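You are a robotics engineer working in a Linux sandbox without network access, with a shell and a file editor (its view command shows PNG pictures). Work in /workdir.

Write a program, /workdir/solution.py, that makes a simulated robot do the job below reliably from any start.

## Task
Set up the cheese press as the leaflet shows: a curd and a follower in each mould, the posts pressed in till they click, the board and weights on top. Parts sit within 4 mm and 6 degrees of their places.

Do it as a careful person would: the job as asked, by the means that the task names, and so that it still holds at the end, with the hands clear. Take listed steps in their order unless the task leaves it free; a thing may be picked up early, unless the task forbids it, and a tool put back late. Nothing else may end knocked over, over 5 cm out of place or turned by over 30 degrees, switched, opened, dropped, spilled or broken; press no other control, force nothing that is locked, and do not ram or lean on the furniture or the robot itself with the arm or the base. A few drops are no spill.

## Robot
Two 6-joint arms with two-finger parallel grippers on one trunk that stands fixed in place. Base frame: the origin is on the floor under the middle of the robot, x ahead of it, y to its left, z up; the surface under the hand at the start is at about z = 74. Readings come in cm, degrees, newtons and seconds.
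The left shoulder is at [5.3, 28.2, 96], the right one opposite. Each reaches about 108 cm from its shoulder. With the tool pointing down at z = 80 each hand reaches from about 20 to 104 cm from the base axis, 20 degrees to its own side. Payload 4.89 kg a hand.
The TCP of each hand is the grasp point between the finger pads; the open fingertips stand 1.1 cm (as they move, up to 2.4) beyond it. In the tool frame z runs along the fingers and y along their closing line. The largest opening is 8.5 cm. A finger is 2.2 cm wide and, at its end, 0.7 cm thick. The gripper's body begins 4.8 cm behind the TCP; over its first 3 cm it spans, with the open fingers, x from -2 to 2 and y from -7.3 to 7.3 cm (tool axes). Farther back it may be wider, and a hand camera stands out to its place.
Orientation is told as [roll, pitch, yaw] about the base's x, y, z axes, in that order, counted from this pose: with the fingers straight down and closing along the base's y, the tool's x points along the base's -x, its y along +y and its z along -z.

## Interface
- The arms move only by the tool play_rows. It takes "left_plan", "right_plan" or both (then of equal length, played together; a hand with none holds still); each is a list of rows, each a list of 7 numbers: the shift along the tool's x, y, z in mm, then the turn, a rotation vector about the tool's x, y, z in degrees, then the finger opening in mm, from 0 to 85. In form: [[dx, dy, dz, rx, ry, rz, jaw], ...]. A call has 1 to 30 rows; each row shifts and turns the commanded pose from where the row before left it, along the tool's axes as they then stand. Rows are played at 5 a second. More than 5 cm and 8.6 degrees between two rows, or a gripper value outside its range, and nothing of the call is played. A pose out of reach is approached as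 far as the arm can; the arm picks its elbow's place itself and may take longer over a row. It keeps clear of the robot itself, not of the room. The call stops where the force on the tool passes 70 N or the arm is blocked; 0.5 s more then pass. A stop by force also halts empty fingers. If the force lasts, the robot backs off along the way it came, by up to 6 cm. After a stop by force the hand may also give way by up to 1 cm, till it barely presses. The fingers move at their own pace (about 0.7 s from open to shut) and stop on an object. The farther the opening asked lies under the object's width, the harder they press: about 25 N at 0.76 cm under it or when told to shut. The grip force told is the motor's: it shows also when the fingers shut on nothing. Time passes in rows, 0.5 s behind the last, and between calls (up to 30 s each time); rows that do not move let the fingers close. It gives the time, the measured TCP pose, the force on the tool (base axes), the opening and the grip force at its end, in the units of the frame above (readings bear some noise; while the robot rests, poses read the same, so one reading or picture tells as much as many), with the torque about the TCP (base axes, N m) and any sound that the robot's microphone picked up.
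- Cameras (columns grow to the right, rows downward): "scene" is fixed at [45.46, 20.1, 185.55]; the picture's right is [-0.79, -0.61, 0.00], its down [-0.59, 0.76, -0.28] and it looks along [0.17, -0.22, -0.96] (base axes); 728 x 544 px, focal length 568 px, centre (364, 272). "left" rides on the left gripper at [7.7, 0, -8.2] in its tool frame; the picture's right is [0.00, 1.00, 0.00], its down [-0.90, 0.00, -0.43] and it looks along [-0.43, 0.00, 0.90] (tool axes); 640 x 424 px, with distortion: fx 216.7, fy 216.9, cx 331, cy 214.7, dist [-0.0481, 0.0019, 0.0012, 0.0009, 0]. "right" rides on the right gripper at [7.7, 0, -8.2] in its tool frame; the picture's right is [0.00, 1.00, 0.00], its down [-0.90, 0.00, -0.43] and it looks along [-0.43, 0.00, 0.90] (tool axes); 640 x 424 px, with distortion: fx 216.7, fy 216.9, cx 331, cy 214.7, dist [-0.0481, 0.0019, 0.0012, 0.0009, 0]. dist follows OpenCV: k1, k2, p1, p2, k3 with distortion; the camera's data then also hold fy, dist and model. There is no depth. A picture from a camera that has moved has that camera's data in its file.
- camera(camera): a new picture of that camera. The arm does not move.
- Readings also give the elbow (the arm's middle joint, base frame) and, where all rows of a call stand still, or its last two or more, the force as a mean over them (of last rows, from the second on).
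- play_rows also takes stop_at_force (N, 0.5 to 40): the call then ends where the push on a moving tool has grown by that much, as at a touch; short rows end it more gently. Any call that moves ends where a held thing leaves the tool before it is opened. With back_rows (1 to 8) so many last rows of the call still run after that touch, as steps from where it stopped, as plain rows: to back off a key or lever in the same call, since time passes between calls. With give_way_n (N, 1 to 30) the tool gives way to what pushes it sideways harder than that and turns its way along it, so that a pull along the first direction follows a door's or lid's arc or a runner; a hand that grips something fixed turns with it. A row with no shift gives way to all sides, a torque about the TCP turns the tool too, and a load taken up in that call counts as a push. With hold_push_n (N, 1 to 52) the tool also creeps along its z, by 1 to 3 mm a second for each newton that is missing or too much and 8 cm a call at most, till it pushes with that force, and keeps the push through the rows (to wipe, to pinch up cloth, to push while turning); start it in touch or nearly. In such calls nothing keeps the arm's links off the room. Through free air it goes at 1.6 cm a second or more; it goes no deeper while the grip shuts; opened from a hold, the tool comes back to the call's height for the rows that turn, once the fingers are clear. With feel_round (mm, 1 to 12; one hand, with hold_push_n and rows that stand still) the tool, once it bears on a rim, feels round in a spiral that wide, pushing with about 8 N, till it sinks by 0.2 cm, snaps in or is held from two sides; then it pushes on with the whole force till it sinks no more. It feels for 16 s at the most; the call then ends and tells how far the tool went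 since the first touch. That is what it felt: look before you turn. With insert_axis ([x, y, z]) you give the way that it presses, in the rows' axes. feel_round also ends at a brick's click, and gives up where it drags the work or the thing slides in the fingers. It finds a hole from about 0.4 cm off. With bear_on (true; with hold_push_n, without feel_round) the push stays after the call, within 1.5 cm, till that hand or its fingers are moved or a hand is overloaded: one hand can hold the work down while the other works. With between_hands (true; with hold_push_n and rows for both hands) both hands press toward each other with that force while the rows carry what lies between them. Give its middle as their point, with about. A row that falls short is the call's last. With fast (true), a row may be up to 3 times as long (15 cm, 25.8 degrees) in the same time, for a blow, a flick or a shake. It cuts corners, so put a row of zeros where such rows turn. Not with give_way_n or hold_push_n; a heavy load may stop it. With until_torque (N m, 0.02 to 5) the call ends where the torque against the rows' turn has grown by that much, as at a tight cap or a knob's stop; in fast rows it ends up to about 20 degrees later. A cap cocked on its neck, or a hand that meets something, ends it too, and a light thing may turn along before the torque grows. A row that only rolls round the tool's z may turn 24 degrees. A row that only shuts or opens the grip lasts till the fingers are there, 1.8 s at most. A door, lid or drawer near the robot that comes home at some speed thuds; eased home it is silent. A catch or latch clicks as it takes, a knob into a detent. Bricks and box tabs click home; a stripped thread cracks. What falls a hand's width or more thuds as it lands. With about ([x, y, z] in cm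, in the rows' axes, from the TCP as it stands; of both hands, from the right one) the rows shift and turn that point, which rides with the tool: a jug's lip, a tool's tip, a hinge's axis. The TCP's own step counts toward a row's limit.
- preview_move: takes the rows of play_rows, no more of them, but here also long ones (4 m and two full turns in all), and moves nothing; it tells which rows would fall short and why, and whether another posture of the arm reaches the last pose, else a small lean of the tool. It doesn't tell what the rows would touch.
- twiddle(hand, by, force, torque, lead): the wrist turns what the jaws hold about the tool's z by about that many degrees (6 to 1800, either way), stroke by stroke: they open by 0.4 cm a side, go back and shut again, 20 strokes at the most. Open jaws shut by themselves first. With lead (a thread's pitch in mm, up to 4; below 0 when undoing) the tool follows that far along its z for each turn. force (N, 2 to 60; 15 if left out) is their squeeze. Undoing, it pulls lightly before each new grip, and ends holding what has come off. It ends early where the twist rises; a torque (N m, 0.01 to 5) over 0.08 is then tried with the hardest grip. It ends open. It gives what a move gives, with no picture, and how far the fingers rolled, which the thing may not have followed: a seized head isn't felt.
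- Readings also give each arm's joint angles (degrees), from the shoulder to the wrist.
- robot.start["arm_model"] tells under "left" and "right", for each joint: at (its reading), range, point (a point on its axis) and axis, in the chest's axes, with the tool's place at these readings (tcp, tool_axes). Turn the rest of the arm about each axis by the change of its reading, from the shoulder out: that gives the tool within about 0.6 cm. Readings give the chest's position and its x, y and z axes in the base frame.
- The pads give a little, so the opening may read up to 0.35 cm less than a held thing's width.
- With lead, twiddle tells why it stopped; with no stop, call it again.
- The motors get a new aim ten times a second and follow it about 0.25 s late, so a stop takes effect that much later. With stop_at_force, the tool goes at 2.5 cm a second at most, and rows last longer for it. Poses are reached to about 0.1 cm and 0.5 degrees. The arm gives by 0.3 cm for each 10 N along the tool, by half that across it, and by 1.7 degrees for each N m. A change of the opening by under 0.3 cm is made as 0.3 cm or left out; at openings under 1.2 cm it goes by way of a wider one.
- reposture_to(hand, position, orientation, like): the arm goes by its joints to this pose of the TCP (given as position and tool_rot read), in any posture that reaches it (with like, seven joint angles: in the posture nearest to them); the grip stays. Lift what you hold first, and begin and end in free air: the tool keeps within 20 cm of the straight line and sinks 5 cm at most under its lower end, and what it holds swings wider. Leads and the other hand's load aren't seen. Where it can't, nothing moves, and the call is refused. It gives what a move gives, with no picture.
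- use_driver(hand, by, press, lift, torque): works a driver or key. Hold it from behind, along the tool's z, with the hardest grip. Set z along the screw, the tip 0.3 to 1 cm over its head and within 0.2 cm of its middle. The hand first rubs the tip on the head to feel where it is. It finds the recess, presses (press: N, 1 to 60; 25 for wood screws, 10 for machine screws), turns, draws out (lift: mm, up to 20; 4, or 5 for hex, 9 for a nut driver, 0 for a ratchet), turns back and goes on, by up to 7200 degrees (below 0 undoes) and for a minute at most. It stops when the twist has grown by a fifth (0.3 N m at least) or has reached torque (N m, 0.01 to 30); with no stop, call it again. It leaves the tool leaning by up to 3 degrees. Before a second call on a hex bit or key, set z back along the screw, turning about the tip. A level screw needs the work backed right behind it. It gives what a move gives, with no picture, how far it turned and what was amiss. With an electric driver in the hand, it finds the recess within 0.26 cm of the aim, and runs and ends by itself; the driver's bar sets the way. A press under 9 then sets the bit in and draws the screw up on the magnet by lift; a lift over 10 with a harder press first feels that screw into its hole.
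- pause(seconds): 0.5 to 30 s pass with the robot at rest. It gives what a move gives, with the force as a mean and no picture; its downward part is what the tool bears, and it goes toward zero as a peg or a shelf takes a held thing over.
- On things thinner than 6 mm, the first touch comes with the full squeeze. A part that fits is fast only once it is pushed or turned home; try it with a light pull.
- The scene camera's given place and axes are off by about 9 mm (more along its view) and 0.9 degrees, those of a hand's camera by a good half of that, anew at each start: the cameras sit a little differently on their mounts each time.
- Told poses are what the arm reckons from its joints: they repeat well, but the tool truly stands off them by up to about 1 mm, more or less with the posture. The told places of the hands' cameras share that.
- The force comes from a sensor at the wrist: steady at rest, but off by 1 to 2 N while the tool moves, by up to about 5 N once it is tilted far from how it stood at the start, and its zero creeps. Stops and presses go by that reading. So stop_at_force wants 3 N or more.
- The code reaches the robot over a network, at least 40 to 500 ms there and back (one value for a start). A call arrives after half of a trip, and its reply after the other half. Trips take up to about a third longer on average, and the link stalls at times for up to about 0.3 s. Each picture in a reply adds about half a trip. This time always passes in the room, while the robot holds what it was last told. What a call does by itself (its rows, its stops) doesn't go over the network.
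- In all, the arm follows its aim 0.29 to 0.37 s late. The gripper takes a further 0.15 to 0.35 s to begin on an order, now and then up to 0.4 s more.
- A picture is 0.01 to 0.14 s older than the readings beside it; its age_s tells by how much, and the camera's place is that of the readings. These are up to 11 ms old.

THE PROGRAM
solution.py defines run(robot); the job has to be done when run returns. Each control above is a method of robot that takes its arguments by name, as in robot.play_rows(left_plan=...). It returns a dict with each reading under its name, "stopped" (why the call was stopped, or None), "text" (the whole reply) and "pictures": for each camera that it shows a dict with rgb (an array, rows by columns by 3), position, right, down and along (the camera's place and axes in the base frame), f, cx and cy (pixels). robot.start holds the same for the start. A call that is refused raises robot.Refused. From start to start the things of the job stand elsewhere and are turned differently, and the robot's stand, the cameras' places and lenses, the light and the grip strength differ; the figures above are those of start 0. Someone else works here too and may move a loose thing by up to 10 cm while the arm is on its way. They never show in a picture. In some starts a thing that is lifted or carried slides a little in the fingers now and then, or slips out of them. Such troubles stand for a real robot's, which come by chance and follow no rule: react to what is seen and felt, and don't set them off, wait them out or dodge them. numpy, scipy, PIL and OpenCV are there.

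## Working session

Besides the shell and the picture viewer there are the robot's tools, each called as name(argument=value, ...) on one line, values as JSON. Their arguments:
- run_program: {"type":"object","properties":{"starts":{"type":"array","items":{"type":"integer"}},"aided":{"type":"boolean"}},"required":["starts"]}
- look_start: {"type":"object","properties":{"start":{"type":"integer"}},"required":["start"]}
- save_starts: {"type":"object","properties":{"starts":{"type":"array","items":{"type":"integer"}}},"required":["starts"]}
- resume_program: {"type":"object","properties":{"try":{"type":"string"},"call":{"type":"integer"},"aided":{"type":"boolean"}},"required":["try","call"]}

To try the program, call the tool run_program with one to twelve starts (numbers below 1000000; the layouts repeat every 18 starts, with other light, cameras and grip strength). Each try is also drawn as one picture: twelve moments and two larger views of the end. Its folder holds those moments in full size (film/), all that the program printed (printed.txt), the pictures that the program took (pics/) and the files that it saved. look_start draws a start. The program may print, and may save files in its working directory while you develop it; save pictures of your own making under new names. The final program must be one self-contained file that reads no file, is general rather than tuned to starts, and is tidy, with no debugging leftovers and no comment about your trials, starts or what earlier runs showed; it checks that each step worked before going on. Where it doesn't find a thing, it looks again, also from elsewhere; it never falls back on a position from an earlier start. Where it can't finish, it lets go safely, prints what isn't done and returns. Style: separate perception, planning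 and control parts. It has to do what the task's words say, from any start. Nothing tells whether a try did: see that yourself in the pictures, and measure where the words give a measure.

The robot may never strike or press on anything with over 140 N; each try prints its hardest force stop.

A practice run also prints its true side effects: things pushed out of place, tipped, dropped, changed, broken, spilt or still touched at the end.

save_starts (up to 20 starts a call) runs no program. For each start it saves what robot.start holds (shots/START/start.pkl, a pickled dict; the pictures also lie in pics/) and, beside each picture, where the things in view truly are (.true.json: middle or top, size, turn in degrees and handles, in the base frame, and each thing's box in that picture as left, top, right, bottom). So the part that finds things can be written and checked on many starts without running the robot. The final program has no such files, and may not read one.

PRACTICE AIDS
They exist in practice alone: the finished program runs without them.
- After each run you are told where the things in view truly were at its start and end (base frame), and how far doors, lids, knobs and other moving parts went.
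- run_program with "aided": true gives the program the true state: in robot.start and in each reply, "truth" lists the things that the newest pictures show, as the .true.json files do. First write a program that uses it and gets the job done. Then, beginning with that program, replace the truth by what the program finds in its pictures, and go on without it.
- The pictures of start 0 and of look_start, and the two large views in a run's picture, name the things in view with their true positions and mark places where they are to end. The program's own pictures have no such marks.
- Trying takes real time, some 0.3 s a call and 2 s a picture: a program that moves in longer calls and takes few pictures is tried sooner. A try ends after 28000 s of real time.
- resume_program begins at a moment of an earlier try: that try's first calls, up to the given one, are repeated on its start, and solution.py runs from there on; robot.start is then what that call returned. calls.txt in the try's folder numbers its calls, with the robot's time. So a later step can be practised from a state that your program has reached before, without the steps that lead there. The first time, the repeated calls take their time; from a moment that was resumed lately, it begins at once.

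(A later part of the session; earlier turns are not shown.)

View /workdir/runs/038_start1022/film.png

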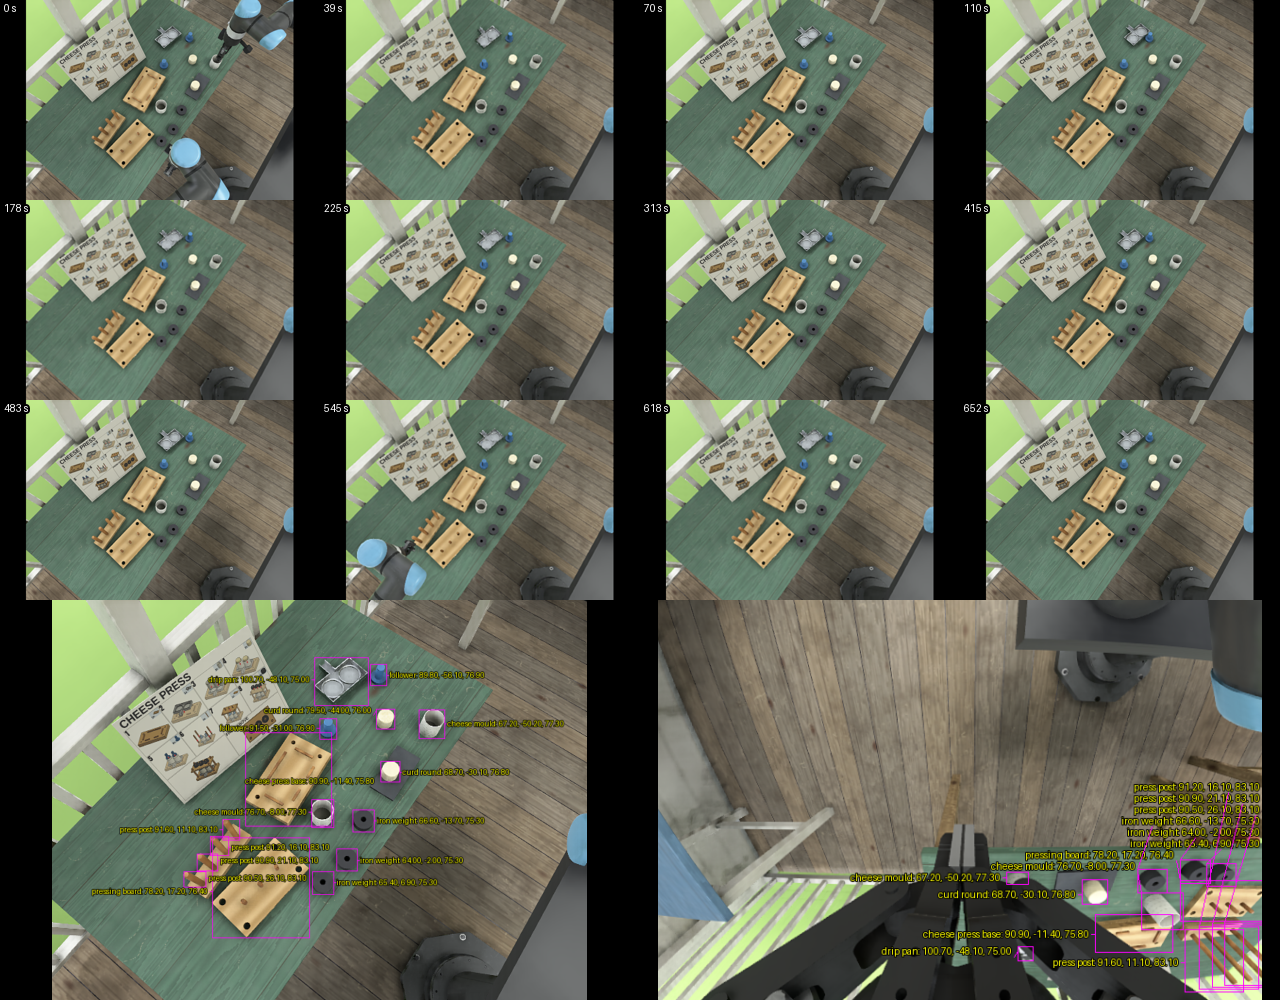

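```bash
cd /workdir && cat src/c_planning.py
```

```text
# =============================================================================
# Planning
# =============================================================================

class Arm:
    """What one arm can reach, and where its links then are."""

    def __init__(self, start, side):
        model = start["arm_model"][side]
        chest = frame(np.array(start["chest axes"]).T, start["chest position"])
        joints, tcp = apply(chest, model["point"]), apply(chest, model["tcp"])
        across = chest[:3, :3] @ model["axis"][1]
        self.side = side
        self.shoulder = joints[0]
        self.upper = norm(np.cross(joints[3] - joints[1], across))
        self.fore = norm(np.cross(joints[4] - joints[3], across))
        self.offset = abs((joints[5] - joints[0]) @ across) * -np.sign(self.shoulder[1])
        tool_axis = (tcp - joints[6]) / norm(tcp - joints[6])
        self.knuckle = norm(np.cross(joints[5] - tcp, tool_axis))
        self.tool_length = (tcp - joints[5]) @ tool_axis
        self.home = shift(32, 1.5 * self.shoulder[1], TABLE_Z + 32) @ TOOL_DOWN

    def bearing(self, point):
        way = point - self.shoulder
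        return np.degrees(np.arctan2(way[1], way[0])
                          - np.arcsin(np.clip(self.offset / norm(way[:2]), -1, 1)))

    def _wrist(self, tool):
        hand = tool[:3, 3] - self.tool_length * tool[:3, 2]
        across = turn(z=self.bearing(hand))[:3, 1]
        knuckle = np.cross(tool[:3, 2], across)
        knuckle /= norm(knuckle) + 1e-9
        inner = hand - self.knuckle * knuckle
        return hand, inner, inner - self.offset * across, knuckle, across

    def strain(self, tool):
        """Zero for an easy pose, growing towards the arm's limits, infinite beyond them."""
        _, _, wrist, knuckle, across = self._wrist(tool)
        span = norm(wrist - self.shoulder)
        slack = self.upper + self.fore - span
        roll = np.degrees(np.arccos(np.clip(-tool[:3, 0] @ knuckle, -1, 1)))
        if slack < 0.7 or span < 22 or roll > 168 or abs(tool[:3, 2] @ across) > 0.85:
            return np.inf
        return 2 * ramp(slack, 3, 0.7) + ramp(roll, 150, 168) + roll / 400

    def undersides(self, tool):
        """Points on the lower side of the wrist and the forearm."""
        hand, inner, wrist, _, _ = self._wrist(tool)
        back = (self.shoulder - wrist) / norm(self.shoulder - wrist)
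        centres = [hand, inner, (inner + wrist) / 2, wrist, wrist + 8 * back, wrist + 16 * back]
        return (np.array(centres)[:, None] + LINK_BALL).reshape(-1, 3)

    def yaw(self, tool):
        """The tool's turn about the upright, counted the way the wrist can follow."""
        bearing = self.bearing(tool[:3, 3] - self.tool_length * tool[:3, 2])
        return bearing + wrap(heading(swing(tool[:3, 2], -UP) @ tool) - bearing)


LINK_BALL = np.vstack([circle(6, -1, count=12), circle(4.2, -4.8, count=8), [[0, 0, -6]]])


def tool_pose(position, yaw, axis=-UP):
    return shift(*position) @ swing(-UP, axis / norm(axis)) @ turn(z=yaw) @ TOOL_DOWN


@lru_cache(maxsize=None)
def shape_points(shape):
    return surface_points(shape.solids, 1.5)


@lru_cache(maxsize=None)
def hand_points(width):
    """Points on the fingers, and on the rest of the hand, in the tool frame."""
    solids = gripper_solids(width)
    return surface_points(solids[:2], 0.6), surface_points(solids[2:] + [CAMERA_BODY], 1.4)


class Terrain:
    """The height of everything on the table, as maps with ever wider margins.

    doubt is how far the things may stand from where they are thought to be.
    """
    CELL, LOW, SIZE = 0.2, np.array([10.0, -100.0]), (1000, 700)
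    MARGINS = (0.2, 0.6, 1.4, 2.4)

    def __init__(self, things, doubt=0.0):
        height = np.full(self.SIZE, TABLE_Z, np.float32)
        for thing in things:
            for solid, faces in zip(thing.shape.solids, thing.shape.faces):
                cells = (apply(thing.pose, solid)[:, :2] - self.LOW) / self.CELL
                mask = cv2.fillConvexPoly(np.zeros(self.SIZE, np.uint8),
                                          cv2.convexHull((cells * 8).astype(np.int32)), 1, shift=3)
                planes = faces @ inverse(thing.pose)
                planes = planes[planes[:, 2] > 0.2]
                spots = np.c_[columns, rows] * self.CELL + self.LOW
                top = (-(spots @ planes[:, :2].T + planes[:, 3]) / planes[:, 2]).min(axis=1)
                height[rows, columns] = np.maximum(height[rows, columns], top)
        height = cv2.dilate(height, np.ones((2 * round(doubt / self.CELL) + 1,) * 2))
        sizes = [2 * round(margin / self.CELL) + 1 for margin in self.MARGINS]
        self.maps = [cv2.dilate(height, cv2.getStructuringElement(cv2.MORPH_ELLIPSE, (n, n)))
                     for n in sizes]

    def overlap(self, points, margin):
        """How far points must rise to be clear of everything, with the margin of that rank."""
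        cells = np.rint((points[:, :2] - self.LOW) / self.CELL).astype(int)
        cells = np.clip(cells, 0, np.array(self.SIZE[::-1]) - 1)
        return (self.maps[margin][cells[:, 1], cells[:, 0]] - points[:, 2]).max()


def pose_cost(arm, terrain, tool, width):
    """How awkward it is to come down to this pose from above; infinite if it can't be done."""
    cost = arm.strain(tool) + arm.strain(shift(z=4) @ tool)
    if cost == np.inf or tool[2, 2] > -0.45 or terrain.overlap(arm.undersides(tool), 3) > -1:
        return np.inf
    fingers, body = (apply(tool, points) for points in hand_points(width))
    for margin, penalty in enumerate((np.inf, 3.0, 1.0)):
        if (terrain.overlap(fingers, margin) > -0.1
                or terrain.overlap(body, margin + 1) > -0.3 * (margin + 1)):
            return cost + penalty
    return cost


HEADROOM = 2.5
LOWEST_FLIGHT = TABLE_Z + 7.5       # clears any loose part, wherever it may have been moved


def lift_needed(arm, terrain, tool, points):
    """How far a pose must be raised to move about freely with these points of the tool frame."""
    points = np.vstack([apply(tool, points), arm.undersides(tool)])
    return max(0.0, terrain.overlap(points, 3) + HEADROOM, LOWEST_FLIGHT - points[:, 2].min())


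def plan_path(arm, terrain, start, goal, width, load=None):
    """Up from one pose and across to above another, over all that stands between.

    load is a Thing with its pose in the tool frame. Gives two lists of poses, or None.
    """
    points = [*hand_points(width), hand_points(0.0)[0]]
    if load is not None:
        points.append(apply(load.pose, shape_points(load.shape)))
    points = np.vstack(points)
    way, yaws = goal[:3, 3] - start[:3, 3], (arm.yaw(start), arm.yaw(goal))
    aside = np.cross(UP, way) / (norm(way[:2]) + 1e-9)
    for bend in (0, 6, -6, 12, -12, 20, -20):
        count = 3 + int(max(norm(way) + 2 * abs(bend), abs(yaws[1] - yaws[0]) / 4,
                            20 * norm(goal[:3, 2] - start[:3, 2])) / 1.5)
        shares = np.linspace(0, 1, count)
        poses = [tool_pose(start[:3, 3] + s * way + bend * np.sin(np.pi * s) * aside,
                           yaws[0] + s * (yaws[1] - yaws[0]),
                           start[:3, 2] + s * (goal[:3, 2] - start[:3, 2])) for s in shares]
        lifts = [lift_needed(arm, terrain, pose, points) for pose in poses]
        poses = [shift(z=lift) @ pose for lift, pose in zip(arch(shares, lifts), poses)]
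        if all(arm.strain(pose) < np.inf for pose in poses[0 if lifts[0] else 1:]):
            return [[start, poses[0]], poses]
    return None


def arch(xs, ys):
    """The lowest curve without dips that passes over all the points."""
    kept = []
    for point in zip(xs, ys):
        while len(kept) > 1 and np.interp(kept[-1][0], *zip(kept[-2], point)) >= kept[-1][1]:
            kept.pop()
        kept.append(point)
    return np.interp(xs, *zip(*kept))


@dataclass(frozen=True)
class Grip:
    """A way to hold a part. The fingertips end at the point, in the part's frame."""
    point: tuple
    width: float
    approach: float         # the opening on the way to the part
    release: float          # the opening to let go with
    closing: float = 0.0    # the opening asked for; one near the width spares a soft part
    spins: tuple = tuple(range(0, 360, 15))
    cost: float = 0.0

    def tool(self, spin, pitch):
        """The tool's pose in the part's frame, leaning by pitch about the closing line."""
        corner = 1.1 * (np.cos(np.radians(pitch)) + abs(np.sin(np.radians(pitch))))
        return (shift(*self.point) @ shift(z=corner) @ turn(z=spin) @ turn(y=pitch) @ TOOL_DOWN
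                @ shift(z=1.1 - fingertip(self.width)))


GRIPS = {
    PAN: [Grip((0, PAN_WALL_Y, 0.8), 0.28, 1.6, 1.3, spins=(0, 180)),
          Grip((0, -6.5, 0.25), 2.8, 5.0, 3.8, spins=(90, 270), cost=3)],
    MOULD: [Grip((0, 0, 4.2), 6.0, 7.8, 6.9, closing=5.4)],
    CURD: [Grip((0, 0, 2.1), 4.9, 7.5, 5.8, closing=4.48)],
    FOLLOWER: [Grip((0, 0, 2.8), 2.6, 5.5, 3.8)],
    POST: [Grip((0, 0, height), 1.6, 3.4, 3.0, cost=cost)
           for height, cost in ((12.8, 0), (9.5, 1), (6.0, 1))],
    BOARD: [Grip((0, 0, BOARD_TOP + 0.3), 1.3, 3.2, 2.6)],
    WEIGHT: [Grip((0, 0, 0.6), 5.5, 7.5, 6.5)],
}
RELAY_GRIPS = {     # only good for laying a part down elsewhere
    POST: [Grip((0, 0, height), 1.6, 2.3, 3.0, spins=(0, 10, 170, 180, 190, 350), cost=4)
           for height in np.linspace(0.4, 14.5, 10)],
    MOULD: [replace(GRIPS[MOULD][0], point=(0, 0, 1.5), cost=4)],
}
PUSH_GAP = 0.8
PITCHES = (0, 10, 20, 30, 38, 45, 53, 60, 75, 90, 105, 120, 135, 150)


@dataclass
class Transfer:
    """How one arm takes a thing and brings it to a goal."""
    cost: float
    arm: Arm
    thing: Thing
    grip: Grip
    pick: np.ndarray
    place: np.ndarray

    @property
    def load(self):
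        return Thing(self.thing.shape, inverse(self.pick) @ self.thing.pose)


def grips(shape, goal):
    return GRIPS[shape] + (RELAY_GRIPS.get(shape, []) if tilt(goal) > 45 else [])


def with_level_side(thing):
    """A round thing's pose, spun about its axis so that its y axis is level."""
    if thing.shape.period or tilt(thing.pose) < 1:
        return thing.pose
    return thing.pose @ turn(z=np.degrees(np.arctan2(thing.pose[2, 1], thing.pose[2, 0])))


def raised_clear(terrain, tool, widths, most):
    """The pose, lifted by at most so much to get the fingertips off what is under them."""
    lift = max(terrain.overlap(apply(tool, hand_points(width)[0]), 0) for width in widths) + 0.2
    return shift(z=np.clip(lift, 0, most)) @ tool


def holds(arm, terrain, thing, grip, pitch, opening, leeway=0.0):
    """The cost, spin and tool pose of each way to hold the thing with this grip and pitch.

    leeway is how far the fingers may stay above their place where something is in their way.
    """
    lying, pose = 30 < tilt(thing.pose) < 150, with_level_side(thing)
    for spin in grip.spins:
        local = grip.tool(spin, pitch)
        tool = pose @ local
        if abs(tool[2, 1]) > (0.2 if lying and not thing.shape.period else 0.6):
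            continue
        tool = raised_clear(terrain, tool, (grip.width, opening), 1.0 if lying else leeway)
        cost = (pose_cost(arm, terrain, tool, opening) + 3 * abs(tool[2, 1])
                + 4 * sum(abs(miss @ tool[:3, 1]) > 0.6 for miss in thing.misses))
        if cost < np.inf and thing.shape.distance(
                apply(local, hand_points(grip.width)[1])).min() > 0.05:
            yield cost, spin, tool


def plan_transfer(tools, thing, goal, terrain):
    """The easiest way to bring a thing to a goal in one go, or None.

    tools gives the present pose of each arm that may do it.
    """
    shape, best = thing.shape, None
    for lean in PITCHES:
        lean_cost = lean / 12 if tilt(thing.pose) < 30 else 0.0
        if lean > 65 + tilt(goal) or (best is not None and best.cost < lean_cost):
            break
        options = []
        for arm, grip, pitch in product(tools, grips(shape, goal), {lean, -lean}):
            picks = list(holds(arm, terrain, thing, grip, pitch, grip.approach))
            places = picks and list(holds(arm, terrain, Thing(shape, goal), grip, pitch,
                                          grip.release, leeway=5.0 * (shape is CURD)))
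            yaw, yaws = arm.yaw(tools[arm]), [arm.yaw(tool) for _, _, tool in places]
            for pick_cost, pick_spin, pick in picks:
                pick_yaw = arm.yaw(pick)
                for (place_cost, spin, place), place_yaw in zip(places, yaws):
                    if not shape.period or (spin - pick_spin) % shape.period == 0:
                        turning = (abs(pick_yaw - yaw) + abs(place_yaw - pick_yaw)) / 300
                        leaning = lean_cost or 6 * (1 + max(pick[2, 2], place[2, 2]))
                        cost = leaning + grip.cost + pick_cost + place_cost + turning
                        options.append(Transfer(cost, arm, thing, grip, pick, place))
        for option in sorted(options, key=lambda option: option.cost)[:6]:
            if best is not None and best.cost < option.cost:
                break
            if plan_path(option.arm, terrain, option.pick, option.place, option.grip.width,
                         option.load):
                best = option
                break
    return best


def plan_relay(tools, thing, goal, terrain, spots):
    """The best of the spots at which to set a thing down and take it anew, or None."""
    options = []
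    for spot in sorted(spots, key=lambda spot: norm(spot[:2, 3] - (55, 0)))[:60]:
        onward = plan_transfer(tools, Thing(thing.shape, spot), goal, terrain)
        first = onward and plan_transfer(tools, thing, spot, terrain)
        if first:
            options.append((first.cost + onward.cost, spot))
        if len(options) == 8:
            break
    return min(options, key=lambda option: option[0])[1] if options else None


def hold_cost(arms, terrain, thing):
    """How awkward it is to take a thing from about straight above; infinite if it can't be done."""
    leans = [lean for lean in PITCHES if abs(lean - tilt(thing.pose)) < 35]
    ways = product(arms, grips(thing.shape, thing.pose), leans, (1, -1))
    return min((cost + grip.cost for arm, grip, lean, sign in ways
                for cost, _, _ in holds(arm, terrain, thing, grip, sign * lean, grip.approach)),
               default=np.inf)


def pushers(arms, terrain, thing, course):
    """The cost, arm and tool pose of each way to set shut fingertips down behind a thing."""
    track = shift(*thing.middle[:2], TABLE_Z) @ turn(z=course)
    rear = apply(inverse(track) @ thing.pose, thing.shape.corners)[:, 0].min()
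    axes = np.vstack([-UP, circle(0.3, -1, count=8), circle(0.7, -1, count=8)])
    for aside, yaw, axis in product((0, 0.5, -0.5), range(0, 360, 90), axes):
        tool = tool_pose((0, aside, 0), yaw, axis) @ shift(z=-fingertip(0))
        fingers = apply(tool, hand_points(0.0)[0])
        lift = 0.35 - fingers[:, 2].min()
        front = fingers[fingers[:, 2] + lift < 2 * (thing.middle[2] - TABLE_Z), 0].max()
        tool = track @ shift(rear - front - PUSH_GAP, 0, lift) @ tool
        for arm in arms:
            cost = pose_cost(arm, terrain, tool, 0.0) + 2 * abs(aside) + norm(axis[:2])
            if cost < np.inf:
                yield cost, arm, tool


def slides(thing, ahead, others, table):
    """The thing after each cm that it can slide ahead, perhaps brushing past others."""
    for distance in range(1, 17):
        moved = Thing(thing.shape, shift(*distance * ahead) @ thing.pose)
        surface = apply(moved.pose, shape_points(thing.shape))
        if (inset(table, moved.middle) < min(8, inset(table, thing.middle))
                or any(other.distance(surface).min() < -0.3 - distance / 25 for other in others)):
            return
        yield distance, moved


def plan_shove(arms, thing, others, table):
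    """How to push a hemmed-in thing free: the arm, its first pose and its shift; or None."""
    before, after = Terrain([thing, *others]), Terrain(others)
    least, best = np.inf, None
    for angle in range(0, 360, 90 if thing.shape is POST else 30):
        course = heading(with_level_side(thing)) + angle
        ahead, options = turn(z=course)[:3, 0], list(pushers(arms, before, thing, course))
        for distance, moved in slides(thing, ahead, others, table):
            way = (distance + PUSH_GAP) * ahead
            options = [(cost, arm, tool) for cost, arm, tool in options
                       if pose_cost(arm, after, shift(*way) @ tool, 0.0) < np.inf]
            if not options:
                break
            cost, arm, tool = min(options, key=lambda option: option[0])
            cost += hold_cost(arms, after, moved) + 0.1 * abs(distance - 6)
            if cost < least:
                least, best = cost, (arm, tool, way)
    return best


def plan_press(tools, post, others):
    """The arm and the pose with which shut fingertips rest on top of a post, or None."""
    terrain, top = Terrain(others), apply(post.pose, POST.height * UP)
    options = []
    for arm, spin, lean, sign in product(tools, range(0, 360, 15), PITCHES, (1, -1)):
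        corner = 1.0 * sign * (lean > 0)
        tool = (shift(*top) @ turn(z=spin) @ turn(y=sign * lean) @ TOOL_DOWN
                @ shift(corner, 0, -fingertip(0)))
        cost = (pose_cost(arm, terrain, shift(z=0.5) @ tool, 0.0) + lean / 8
                + abs(arm.yaw(tool) - arm.yaw(tools[arm])) / 300
                + norm(tool[:3, 3] - tools[arm][:3, 3]) / 100)
        options.append((cost, arm, tool))
    cost, arm, tool = min(options, key=lambda option: option[0])
    return (arm, tool) if cost < np.inf else None


LOOKOUT = tool_pose((56, 0, TABLE_Z + 60), 0, np.array([0.12, 0, -1]))     # sees the whole table


def plan_look(arm, terrain, target, height, yaw=0.0, lean=0.0):
    """A pose from which the hand's camera sees the target from about that height above it.

    yaw is counted from the arm's bearing, and the tool leans outwards by lean.
    """
    bearing = arm.bearing(target)
    outward, ahead = turn(z=bearing)[:3, 0], turn(z=bearing + yaw)[:3, 0]
    attitude = tool_pose((0, 0, 0), bearing + yaw, np.tan(np.radians(lean)) * outward - UP)
    for back in range(0, 40, 2):
        eye = target + height * (UP - 0.1 * ahead) - (back + height * lean / 80) * outward
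        tool = shift(*(eye - apply(attitude, CAMERA_EYE))) @ attitude
        tool = shift(z=lift_needed(arm, terrain, tool, np.vstack(hand_points(8.5)))) @ tool
        if arm.strain(tool) < 1.8:
            return tool
    return None
```

```bash
cd /workdir && ls runs/038_start1022/pics | grep png | head -60 | tr '\n' ' '; echo; cat dev/P.py; cat dev/z_conf.py; cat lq; cat dev/sub.py
```

```text
000_left.png 000_right.png 000_scene.png 004_scene.png 007_left.png 009_left.png 012_left.png 014_left.png 017_left.png 020_scene.png 021_scene.png 024_right.png 026_right.png 029_right.png 031_right.png 034_right.png 037_scene.png 038_scene.png 039_scene.png 054_scene.png 058_right.png 060_right.png 062_right.png 065_right.png 069_left.png 071_left.png 073_left.png 075_left.png 078_scene.png 092_scene.png 095_right.png 097_right.png 100_right.png 102_right.png 106_left.png 108_left.png 110_left.png 112_left.png 115_scene.png 128_scene.png 131_right.png 133_right.png 135_right.png 137_right.png 141_left.png 143_left.png 145_left.png 147_left.png 150_scene.png 163_scene.png 166_right.png 168_right.png 170_right.png 172_right.png 176_left.png 178_left.png 180_left.png 182_left.png 184_scene.png 196_scene.png 
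import sys,glob,pickle,time,json
sys.path[:0]=['.']
exec(''.join(open(f).read() for f in sorted(glob.glob('/workdir/src/[a-y]_*.py'))))
from PIL import Image
np.set_printoptions(precision=2,suppress=True,linewidth=200)
SH={'cheese press base':BASE,'drip pan':PAN,'cheese mould':MOULD,'curd round':CURD,'follower':FOLLOWER,'pressing board':BOARD,'iron weight':WEIGHT,'press post':POST}
def tthing(t):
    sh=SH[t['name']];T=shift(*t['centre'])@turn(z=t['yaw'])@shift(z=-t['size'][2]/2)
    return Thing(sh,T@shift(0,2.3,0) if sh is PAN else T)
def overlay(view,things,others=(),scale=2,crop=None,hull=True):
    im=cv2.resize(np.clip(view.rgb,0,255).astype('u1'),None,fx=scale,fy=scale,interpolation=cv2.INTER_CUBIC)
    P=lambda p:tuple(int(round(x)) for x in np.clip((p+.5)*scale-.5,-9999,9999))
    for t in things:
        pts,n,w,top=model_edges(view,t.shape,t.pose);W=apply(t.pose,pts);w=w*view.sees(W,without(t,others));px=view.project(W)
        off,st=find_edges(view,t.shape,px,n,top,2)
        for p,a,o,s in zip(px,w,off,st):
            if a>0: cv2.circle(im,P(p),1 if scale>2 else 0,(0,255,0) if s>.3 and abs(o)<1 else (255,0,0),-1)
    for g in view.gripper if hull else []:
        for s in g.shape.solids:
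            s=np.vstack([s[i]*(1-f)+s[j]*f for i in range(0,len(s),max(1,len(s)//20)) for j in range(0,i,max(1,len(s)//20)) for f in np.linspace(0,1,9)])
            px=view.project(apply(g.pose,s));px=px[view.holds(px,-80)]
            if len(px)>2:cv2.polylines(im,[cv2.convexHull((px*scale).astype('i4'))],True,(255,0,255))
    if crop is not None:
        c=P(np.array(crop[:2]));r=int(crop[2]*scale);im=cv2.warpAffine(im,np.float32([[1,0,r-c[0]],[0,1,r-c[1]]]),(2*r,2*r))
    return im
def sheet(ims,n,out='/workdir/pics/a.png'):
    ims=list(ims)
    while len(ims)%n:ims.append(ims[0]*0)
    Image.fromarray(np.vstack([np.hstack(ims[i:i+n]) for i in range(0,len(ims),n)])).save(out)
def load_run(d):
    d=d if '/' in d else glob.glob(f'/workdir/runs/{d}')[0]
    rec=pickle.load(open(d+'/rec.pkl','rb'));files=sorted(glob.glob(d+'/pics/*.png'),key=lambda f:int(f.split('/')[-1].split('_')[0]))
    class Pic(dict):
        def __missing__(s,k): return np.array(Image.open(s['file']).convert('RGB'))
    js=[(f,json.load(open(f[:-3]+'json'))) for f in files]
    for name,k,rep in rec:
        for c,p in list(rep['pictures'].items()):
            m=[i for i,(f,j) in enumerate(js) if f.endswith(c+'.png') and np.allclose(j['position'],p['position'],atol=.011)]
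            if m: rep['pictures'][c]=Pic(p,file=js.pop(m[0])[0])
    return rec
def rpose(rep,side): return frame(Rotation.from_euler('xyz',rep[side+'_tool_rot'],degrees=True).as_matrix(),rep[side+'_position'])@TOOL_DOWN
def get_view(rec,i,mount=np.eye(4)):
    c=rec[i][1]['camera'];st=rec[0][2];first=View(st['pictures'][c],np.eye(4));v=View(rec[i][2]['pictures'][c],mount,first.green);v.side=c;v.truth=rec[i][2].get('truth')
    if c!='scene':
        v.tool=v.told@inverse(first.told)@rpose(st,c);w=[r[2][c+'_gripper_width'] for r in rec[:i] if c+'_gripper_width' in r[2]][-1];v.gripper=[Thing(gripper_shape(round(w,1)),v.tool)]
    return v
import re
def mounts(run):
    L=[l for l in open(f'/workdir/runs/{run}/log.txt') if 'fit_mount <' in l];rec=pickle.load(open(f'/workdir/runs/{run}/rec.pkl','rb'));M={'scene':np.eye(4)}
    for l in L:
        g=re.findall(r'\[([^\]]*)\]',l);side=rec[int(g[0])][1]['camera'] if len(g[3].split())>1 else 'scene'
        M[side]=small_move([*map(float,g[1].split()),*map(float,g[2].split())])
    return M
def rectify(v,pose,z,half,res):
    xs,ys=np.arange(-half[0],half[0],res),np.arange(half[1],-half[1],-res)
    im=sample(v.rgb,v.project(apply(pose,np.stack(np.meshgrid(xs,ys,[z]),-1)[:,:,0]))).astype('u1')
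    return im,lambda x,y:(int(round((x+half[0])/res)),int(round((half[1]-y)/res)))
def stray_case(run,a,b,name,where=None):
    rec=load_run(run);M=mounts(run);cams=[i for i,r in enumerate(rec) if r[0]=='camera' and a<=i<=b]
    views=[get_view(rec,i,M[rec[i][1]['camera']]) for i in cams];tt=[]
    for w in views:
        for t in w.truth:
            if t['name'] in SH and not any(t['name']==u['name'] and norm(np.subtract(t['centre'],u['centre']))<1 for u in tt):tt.append(t)
    first=[i for i,r in enumerate(rec) if r[0]=='camera'][0]
    bench=Bench(get_view(rec,first,M['scene']));fix=[t for t in bench.things if t.shape in(RACK,LEAFLET)]
    t=max([t for t in tt if name in t['name']],key=lambda t:t['tilt'] if where is None else -norm(np.subtract(t['centre'][:2],where)))
    return views,bench.table,fix+[tthing(u) for u in tt if u is not t],t
_SALT=2;_ALWAYS=[];_EXTRA=0;_POOL=['drip pan','mould','curd','follower','board','weight','post']
#!/bin/bash
# compact log: lq RUN from to [exclude]
W=${W:-165} /workdir/lg $1 $2 $3 "refit\|< review\|search <\|follow_base\|park/\|look_at/\|${4:-XXXX}" | sed 's/ t [0-9.]* / /; s/locate_held < aim /held /; s/STOP force.*/STOP/; s/plan_transfer < //; s/locate < //; s/ dyaw.*shift/ shift/; s/ h-*[0-9.]* t/ t/'
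def sub(p,*pairs):
    s=open(p).read()
    for a,b in pairs:
        assert a in s,a
        s=s.replace(a,b)
    open(p,'w').write(s)
def cut(p,a,b,new):
    s=open(p).read();i=s.index(a);j=s.index(b,i) if b else len(s);open(p,'w').write(s[:i]+new+s[j:])
```

save_starts(starts=[1022,1004])

```text
shots/1022: start.pkl, pics/000_scene.true.json, pics/000_right.true.json, pics/000_left.true.json
shots/1004: start.pkl, pics/000_scene.true.json, pics/000_right.true.json, pics/000_left.true.json
```

```bash
cd /workdir && cat src/a_geometry.py | sed -n 95,231p; cat src/d_control.py
```

```text
def box(xs, ys, zs):
    return np.array([(x, y, z) for x in xs for y in ys for z in zs], float)


def polyline(corners, z, spacing=0.4):
    """Points along a level chain of corners, and for each a step to its right."""
    points, steps = [], []
    for start, end in zip(np.array(corners[:-1], float), np.array(corners[1:], float)):
        length = norm(end - start)
        along = (end - start) / length
        for distance in np.arange(spacing, length - spacing / 2, spacing):
            points.append([*(start + along * distance), z])
            steps.append([along[1], -along[0], 0.0])
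    return np.array(points), np.array(steps)


def rectangle(half_x, half_y, z):
    signs = [(-1, -1), (1, -1), (1, 1), (-1, 1), (-1, -1)]
    return polyline([(a * half_x, b * half_y) for a, b in signs], z)


def opening(radius, z, x=0.0, y=0.0):
    """Points round the rim of a hole, and for each a step into it."""
    points = circle(radius, z, x, y)
    return points, ([x, y, z] - points) / radius


def surface_points(solids, spacing):
    """Points spread over the surfaces of convex pieces, their corners among them."""
    corners, points = np.vstack([s[::4] if len(s) > 30 else s for s in solids]), []
    for solid in solids:
        for triangle in solid[ConvexHull(solid).simplices]:
            count = int(norm(triangle - np.roll(triangle, 1, 0)).max() / spacing * 1.5) + 1
            mix = np.array([(a, b, count - a - b)
                            for a in range(count + 1) for b in range(count + 1 - a)])
            points.append(mix @ triangle / count)
    points = np.vstack(points)
    return np.vstack([corners, points[np.unique(points // spacing, axis=0, return_index=True)[1]]])


@dataclass(eq=False)
class Shape:
    """A rigid part. Its origin is the middle of its underside; z is up when it stands."""
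    name: str
    colour: str
    solids: list                                  # convex pieces, as their corners
    rims: list = field(default_factory=list)      # edges of the top face, used for the outline
    holes: list = field(default_factory=list)     # dark openings in the top face
    period: float = 0.0                           # turn after which it is the same; 0 if round
    foot: float = 0.0                             # height at which the sides under a rim end

    def __post_init__(self):
        self.corners = np.vstack(self.solids)
        self.height = self.corners[:, 2].max()
        self.middle = np.array([0.0, 0.0, self.height / 2])
        self.radius = norm(self.corners[:, :2]).max()
        self.span = norm(self.corners - self.middle).max() + 0.3
        self.faces = [np.unique(ConvexHull(solid).equations.round(4), axis=0)
                      for solid in self.solids]

    def distance(self, points):
        """How far points, given in the shape's frame, lie outside it at the least."""
        return np.min([(points @ f[:, :3].T + f[:, 3]).max(axis=-1) for f in self.faces], axis=0)


BASE_TOP = 3.0
SOCKETS = [(x, y) for x in (-9.8, 9.8) for y in (-4.5, 4.5)]
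PAN_FLOOR = 0.4
PAN_WALL_Y = 4.06
RINGS = (-3.85, 3.85)
MOULD_FLOOR = 0.4
DRAIN_ROWS = (1.45, 2.6, 3.75, 4.9)
DRAINS_IN_ROW = 16
TENON = 1.5
BOARD_TOP = 1.4
PEGS = (0.0, -6.1, 6.1)
RACK_TOP = 2.6
RACK_SLOTS = (-7.5, -2.5, 2.5, 7.5)

BASE = Shape("base", "wood", [box((-12.2, 12.2), (-7, 7), (0, BASE_TOP))],
             rims=[rectangle(12.2, 7, BASE_TOP)],
             holes=[opening(0.65, BASE_TOP, *at) for at in SOCKETS], period=180, foot=0.3)
RAILS = Shape("rails", "brown", [box((-8.7, 8.7), (-5.2, 5.2), (BASE_TOP, BASE_TOP + 0.7))])
PAN = Shape("drip pan", "steel",
            [box((-7.8, 7.8), (-4.2, 4.2), (0, 2)), box((-1.4, 1.4), (-8.8, -4.2), (0, 2))],
            rims=[polyline([(1.4, -8.8), (1.4, -4.2), (7.8, -4.2), (7.8, 4.2), (-7.8, 4.2),
                            (-7.8, -4.2), (-1.4, -4.2), (-1.4, -8.8)], 2.0, 0.3)], period=360)
MOULD = Shape("mould", "white", [lathe((3, 0), (3, 6.6))], holes=[opening(2.78, 6.6)])
CURD = Shape("curd", "cream", [lathe((2.18, 0), (2.45, 0.27), (2.45, 3.73), (2.18, 4))])
FOLLOWER = Shape("follower", "blue", [lathe((2.4, 0), (2.55, 0.15), (2.55, 1.2)),
                                      lathe((1.3, 1.2), (1.3, 5.7), (1.2, 5.8))])
POST = Shape("post", "brown", [lathe((0.8, TENON), (0.8, 15.7), (0.55, 16.1)),
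                               lathe((0.45, 0), (0.6, 0.2), (0.6, TENON))])
BOARD = Shape("board", "wood",
              [box((-11.8, 11.8), (-6.4, 6.4), (0, BOARD_TOP))]
              + [lathe((0.65, BOARD_TOP), (0.65, 4.5), (0.45, 4.8), x=x) for x in PEGS],
              rims=[rectangle(11.8, 6.4, BOARD_TOP)],
              holes=[opening(0.9, BOARD_TOP, *at) for at in SOCKETS], period=180)
PEG_ROW = Shape("pegs", "brown", BOARD.solids[1:], period=180)
WEIGHT = Shape("weight", "iron", [lathe((2.75, 0), (2.75, 2.7))], holes=[opening(0.75, 2.7)])
RACK = Shape("rack", "wood", [box((-10, 10), (-3, 3), (0, RACK_TOP))],
             rims=[rectangle(10, 3, RACK_TOP)], period=180)
LEAFLET = Shape("leaflet", "paper",
                [np.vstack([box((-10.2, 10.2), (-21.1, 21.1), (0, 0.4)),
                            box((4.7,), (-21.1, 21.1), (26.5,))])],
                period=360)
HOLLOW = (PAN, MOULD)
LYING = {POST: 90, MOULD: 90, CURD: 90, WEIGHT: 90, FOLLOWER: 104.6}    # tilt when on its side
STOCK = {BASE: 1, BOARD: 1, RACK: 1, PAN: 1, CURD: 2, MOULD: 2, FOLLOWER: 2, WEIGHT: 3, POST: 4}


def fingertip(width):
    """How far the fingertips stand beyond the TCP at this opening."""
    return np.sqrt(32.66 - (width / 2 - 0.58) ** 2) - 3.28


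def gripper_solids(width):
    """The fingers, their links and the palm as convex pieces in the tool frame."""
    tip, inner = fingertip(width), width / 2
    finger = np.vstack([box((-1.1, 1.1), (inner, inner + 0.75), (tip,)),
                        box((-1.1, 1.1), (inner, inner + 1.5), (tip - 3.0, tip - 3.9))])
    links = np.vstack([box((-1.4, 1.4), (inner + 0.1, inner + 1.6), (tip - 3.9,)),
                       box((-1.9, 1.9), (inner + 0.1, inner + 3.1), (tip - 4.6, tip - 5.6)),
                       box((-1.9, 1.9), (0.6, 6.6), (-7.8,))])
    palm = np.vstack([box((-2, 2), (-2, 2), (-4.8,)), lathe((3.8, -7.8), (3.8, -15))])
    return [finger, finger * [1, -1, 1], links, links * [1, -1, 1], palm]


@lru_cache(maxsize=None)
def gripper_shape(width):
    return Shape("gripper", "iron", gripper_solids(width))


CAMERA_BODY = box((3.5, 10.5), (-2.5, 2.5), (-12.5, -7.0))
CAMERA_EYE = np.array([7.7, 0.0, -8.2])


# =============================================================================
# Control
# =============================================================================

class Trouble(Exception):
    """A step did not go as planned."""


def between(start, end, share):
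    position = start[:3, 3] + share * (end[:3, 3] - start[:3, 3])
    return frame((start @ turn(*share * rotation_vector(inverse(start) @ end)))[:3, :3], position)


def paced(poses, pace):
    """Poses along a path, one for each row, that start and end gently."""
    steps = [inverse(a) @ b for a, b in zip(poses, poses[1:])]
    run = np.cumsum([0] + [max(norm(step[:3, 3]) / pace, norm(rotation_vector(step)) / 7.5, 1e-6)
                           for step in steps])
    count = 1 if run[-1] < 0.3 else int(np.ceil(run[-1] + 2))
    speeds = np.minimum(np.minimum(np.arange(count), np.arange(count)[::-1]) + 0.5, 2)
    marks = np.interp(np.cumsum(speeds) / speeds.sum() * run[-1], run, np.arange(len(poses)))
    indices = np.minimum(marks.astype(int), len(steps) - 1)
    return [between(poses[i], poses[i + 1], mark - i) for i, mark in zip(indices, marks)]


class Camera:
    def __init__(self, robot, name):
        self.robot, self.name, self.mount = robot, name, np.eye(4)
        self.first = View(robot.start["pictures"][name], self.mount)

    def look(self):
        picture = self.robot.camera(camera=self.name)["pictures"][self.name]
        return View(picture, self.mount, self.first.green)


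class Hand:
    """Moves one arm and keeps its latest readings."""

    def __init__(self, robot, side):
        self.robot, self.side = robot, side
        self.arm = Arm(robot.start, side)
        self.camera = Camera(robot, side)
        self.load = None        # what it holds, with the pose in the tool frame
        self.clicked = False
        self.opening = self._grasped_width = min(robot.start[f"{side}_gripper_width"], 8.5)
        self._read(robot.start)
        self._camera_to_tool = inverse(self.camera.first.told) @ self.pose

    def _read(self, reply):
        axes = Rotation.from_euler("xyz", reply[f"{self.side}_tool_rot"], degrees=True).as_matrix()
        self.pose = frame(axes, reply[f"{self.side}_position"]) @ TOOL_DOWN
        self.width = reply[f"{self.side}_gripper_width"]
        self.squeeze = reply[f"{self.side}_grasp_force"]
        self.clicked |= any(word in str(reply.get("heard", "")) for word in ("snap", "click"))

    def is_gripping(self, force=0.45):
        """Whether the fingers press on something. A slight force is noisy, so it is averaged."""
        forces = [self.squeeze]
        while np.mean(forces) < force + 0.6 and len(forces) < 4:
            self._read(self.robot.pause(seconds=0.5))
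            forces.append(self.squeeze)
        return np.mean(forces) > force and self.width > 0.14

    def _load_is_lost(self):
        return (self.width < max(self._grasped_width - 0.8, 0.12)
                or (self.width < self.opening + 0.1 and not self.is_gripping()))

    def _play(self, poses, **options):
        """Plays one row for each pose; gives the reason why that was stopped, or None."""
        steps = [inverse(a) @ b for a, b in zip([self.pose] + poses, poses)]
        rows = [[*map(float, 10 * step[:3, 3]), *map(float, rotation_vector(step)),
                 10.0 * self.opening] for step in steps]
        for first in range(0, len(rows), 30):
            plan = {f"{self.side}_plan": rows[first:first + 30]}
            try:
                reply = self.robot.play_rows(**plan, **options)
            except self.robot.Refused as refusal:
                raise Trouble(f"a move was refused: {refusal}") from refusal
            self._read(reply)
            if self.load is not None and self._load_is_lost():
                self.load = None
            if reply["stopped"]:
                return reply["stopped"]
        return None

    def follow(self, legs, pace=4.5):
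        poses = [pose for leg in legs if not np.allclose(leg[0], leg[-1], atol=0.002)
                 for pose in paced(leg, pace)]
        stopped = self._play(poses + poses[-1:])
        if stopped:
            raise Trouble(f"a move was {stopped}")

    def move_to(self, pose, pace=2.0):
        self.follow([[self.pose, pose]], pace)

    def rise(self, height, pace=2.0):
        self.move_to(shift(z=height) @ self.pose, pace)

    def adjust(self, pose, point):
        """Brings a point of the tool frame to its place at that pose; tells if it was close.

        A slight turn is left out, since the arm turns less exactly than it shifts.
        """
        error = apply(pose, point) - apply(self.pose, point)
        slight = norm(rotation_vector(inverse(self.pose) @ pose)) < 0.45
        self.move_to(shift(*error) @ self.pose if slight else pose)
        return slight and norm(error[:2]) < 0.2

    def feel_along(self, way, force, step):
        """Shifts the tool slowly; tells whether something stopped it on the way."""
        shares = np.linspace(0, 1, 2 + int(norm(way) / step))[1:]
        stopped = self._play([shift(*s * way) @ self.pose for s in shares], stop_at_force=force)
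        if stopped and "force" not in stopped:
            raise Trouble(f"a move was {stopped}")
        return bool(stopped)

    def feel_down(self, height, force, step=0.3):
        return self.feel_along(min(height - self.pose[2, 3], 0.0) * UP, force, step)

    def sink_to(self, height):
        """Lowers the tool till it bears, letting guides lead it; tells if that is at the height."""
        for _ in range(5):
            before = self.pose[2, 3]
            self.feel_down(height - 0.3, 6)
            if self.pose[2, 3] < height + 0.3 or self.pose[2, 3] > before - 0.06:
                break
        return self.pose[2, 3] < height + 0.3

    def rub(self, radius):
        """Goes once round a small circle while bearing down lightly."""
        ring = [shift(*point) @ self.pose for point in circle(radius, 0, count=16)]
        self._play([self.pose] + ring + ring[:2] + [self.pose],
                   hold_push_n=5, insert_axis=[*map(float, -self.pose[2, :3])])

    def press(self, force):
        """From a touch, pushes straight down with this force by loading the arm's spring."""
        touch, axis = self.pose, self.pose[:3, 2]
        give = -0.015 * force * (UP + axis[2] * axis)
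        ramp_up = [shift(*share * give) @ touch for share in np.linspace(0, 1, 9)]
        self._play(ramp_up + ramp_up[-1:] * 2 + ramp_up[::-2])

    def open_to(self, opening):
        self.opening, self.load = float(opening), None
        if self._play([self.pose] * 2):
            self._play([self.pose] * 3)

    def grasp(self, thing, grip):
        """Shuts the fingers on a thing, a bit farther after each miss; tells if they have it."""
        self.open_to(max(grip.closing - 0.04 * min(len(thing.misses), 5), 0))
        self._play([self.pose] * 2)
        if self.is_gripping(0.95) and grip.width - 0.8 < self.width < grip.width + 0.35:
            self.load = Thing(thing.shape, inverse(self.pose) @ thing.pose)
            self._grasped_width = self.width
        return self.load is not None

    def look(self):
        view = self.camera.look()
        view.tool = self.pose = view.told @ self._camera_to_tool
        view.gripper = [Thing(gripper_shape(round(self.width, 1)), view.tool)]
        return view
```

```bash
cd /workdir && n=$(grep -n "^class Bench" src/b_perception.py | cut -d: -f1) && sed -n "$n,\$p" src/b_perception.py
```

```text
class Bench:
    """What is known of the table and the things on it."""

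    def __init__(self, view):
        self.table = find_table(view)
        leaflet = find_leaflet(view, self.table)
        self.things = [leaflet] if leaflet else []
        self.base = Seat(BASE, np.eye(4))
        self.seats = []
        self.add_standing([view], (0.7, 0.6))

    def loose(self, *shapes):
        seated = [seat.thing for seat in self.seats]
        return [thing for thing in self.things if thing.shape in shapes and thing not in seated]

    def due(self):
        """The vacant seats of the kind that is next."""
        vacant = [seat for seat in self.seats if seat.thing is None]
        return [seat for seat in vacant if seat.shape is vacant[0].shape]

    def missing(self):
        return [shape for shape, count in STOCK.items()
                if sum(thing.shape is shape for thing in self.things) < count]

    def move(self, thing, pose):
        """Notes a new pose for a thing and for all that stands on it."""
        change = pose @ inverse(thing.pose)
        for seat in self.seats:
            if seat.thing is not None and seat.support.thing is thing:
                self.move(seat.thing, change @ seat.thing.pose)
        thing.pose = pose

    def drop_gone(self, view):
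        """Forgets the loose parts that have left their places, and returns them."""
        parts = self.loose(*(seat.shape for seat in self.seats))
        gone = [thing for thing in parts if is_gone(view, thing, self.things)]
        self.things = [thing for thing in self.things if thing not in gone]
        return gone

    def add_standing(self, views, least_matches):
        """Adds those of the missing things that stand in the views, the plainest first."""
        for least in least_matches:
            found = [thing for shape, view in product(self.missing(), views) if shape is not POST
                     for thing in search(view, shape, self.table, self.things)]
            for thing in sorted(found, key=lambda thing: -thing.match):
                if (thing.match > least and thing.shape in self.missing()
                        and not any(clash(thing, other) for other in self.things)):
                    self.add(thing)

    def add(self, thing):
        self.things.append(thing)
        if thing.shape is BASE:
            self.base.thing = thing
        if thing.shape is RACK and not any(other.shape is POST for other in self.things):
            self.things += [Thing(POST, thing.pose @ shift(x, 0, RACK_TOP - TENON))
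                            for x in RACK_SLOTS]

    def review(self, views):
        """Corrects the map from views from all round, and finds the parts that are missing."""
        for thing in self.loose(BASE, *(seat.shape for seat in self.seats)):
            found = locate(nearest_views(views, thing.middle), thing, self.things)
            if found.match > 0.5:
                self.move(thing, found.pose)
            elif found.refuted and thing.shape is not BASE:
                self.things.remove(thing)
        for seat in self.due():
            for thing in self.loose(seat.shape):
                if norm(thing.pose[:3, 3] - seat.pose[:3, 3]) < 1.5:
                    found, right = seat.inspect(nearest_views(views, thing.middle),
                                                without(thing, self.things))
                    if right:
                        seat.thing, thing.pose = thing, found.pose
        for shape in self.missing():
            while shape in self.missing() and self.add_stray(views, shape):
                pass

    def add_stray(self, views, shape):
        """Adds a part wherever it has got to, be it into a seat; tells whether it was found."""
        due = [seat for seat in self.due() if seat.shape is shape]
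        thing = None
        for seat in due if shape is CURD else ():
            verdicts = [looks_empty(view, seat.support.thing) for view in views]
            if verdicts.count(False) > verdicts.count(True):
                thing = Thing(CURD, seat.pose)
        stray = find_stray(views, shape, self.table, self.things)
        if stray is not None and not (thing and clash(thing, stray)):
            thing = stray
        if thing is None:
            return False
        self.add(thing)
        for seat in due:
            if seat.holds(thing):
                seat.thing = thing
        return True

    def follow_base(self, view):
        """Finds the base again if a view from afar shows that it was moved."""
        base = self.base.thing
        if base is None or not fit([view], base, self.things, reaches=NARROW[2:]).refuted:
            return
        others = [thing for thing in self.loose(*STOCK) if thing is not base]
        for found in search(view, BASE, self.table, others, around=base.middle)[:1]:
            self.move(base, aligned(BASE.period, base.pose, found.pose))

    def refit(self, view, seat, held=()):
        """Corrects the press's pose from a close view; tells whether it is still about there."""
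        fits = []
        for support in dict.fromkeys((self.base, seat.support)):
            freer = (ON_TABLE, WIDE) if support is self.base else (NUDGED, WIDE[1:])
            fits.append(best_fit([view], support.thing, [*self.things, *held],
                                 [(NUDGED, NARROW[2:]), freer]))
            if fits[-1].match > 0.5:
                self.move(support.thing, fits[-1].pose)
        return any(found.match > 0.5 for found in fits) or not any(found.refuted for found in fits)

    def free_spots(self, view, thing):
        """Places on the bare table where a thing could be set down, turned in various ways."""
        chart = Chart(view, self.table.min(0), self.table.max(0), TABLE_Z)
        bare = (chart.cue("table") > 0.3) | (cv2.dilate(chart.draw([thing]), np.ones((7, 7))) > 0)
        bare = cv2.morphologyEx(bare.astype(np.uint8), cv2.MORPH_CLOSE, np.ones((3, 3)))
        bare = cv2.erode(bare * chart.fill(self.table), np.ones((9, 9)), borderValue=0)
        ways = [turn(z=angle) for angle in np.arange(0, thing.shape.period or 1, 30)]
        if tilt(thing.pose) > 45 and thing.shape in LYING:
            lying = [turn(z=angle) @ turn(y=LYING[thing.shape]) for angle in range(0, 360, 90)]
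            ways = lying if thing.shape is POST else ways + lying
        spots = [resting(thing.shape, attitude, at)
                 for at in chart.points[::16, ::16][bare[::16, ::16] > 0] for attitude in ways]
        return [pose for pose in spots if bare[chart.draw([Thing(thing.shape, pose)]) > 0].all()]
```

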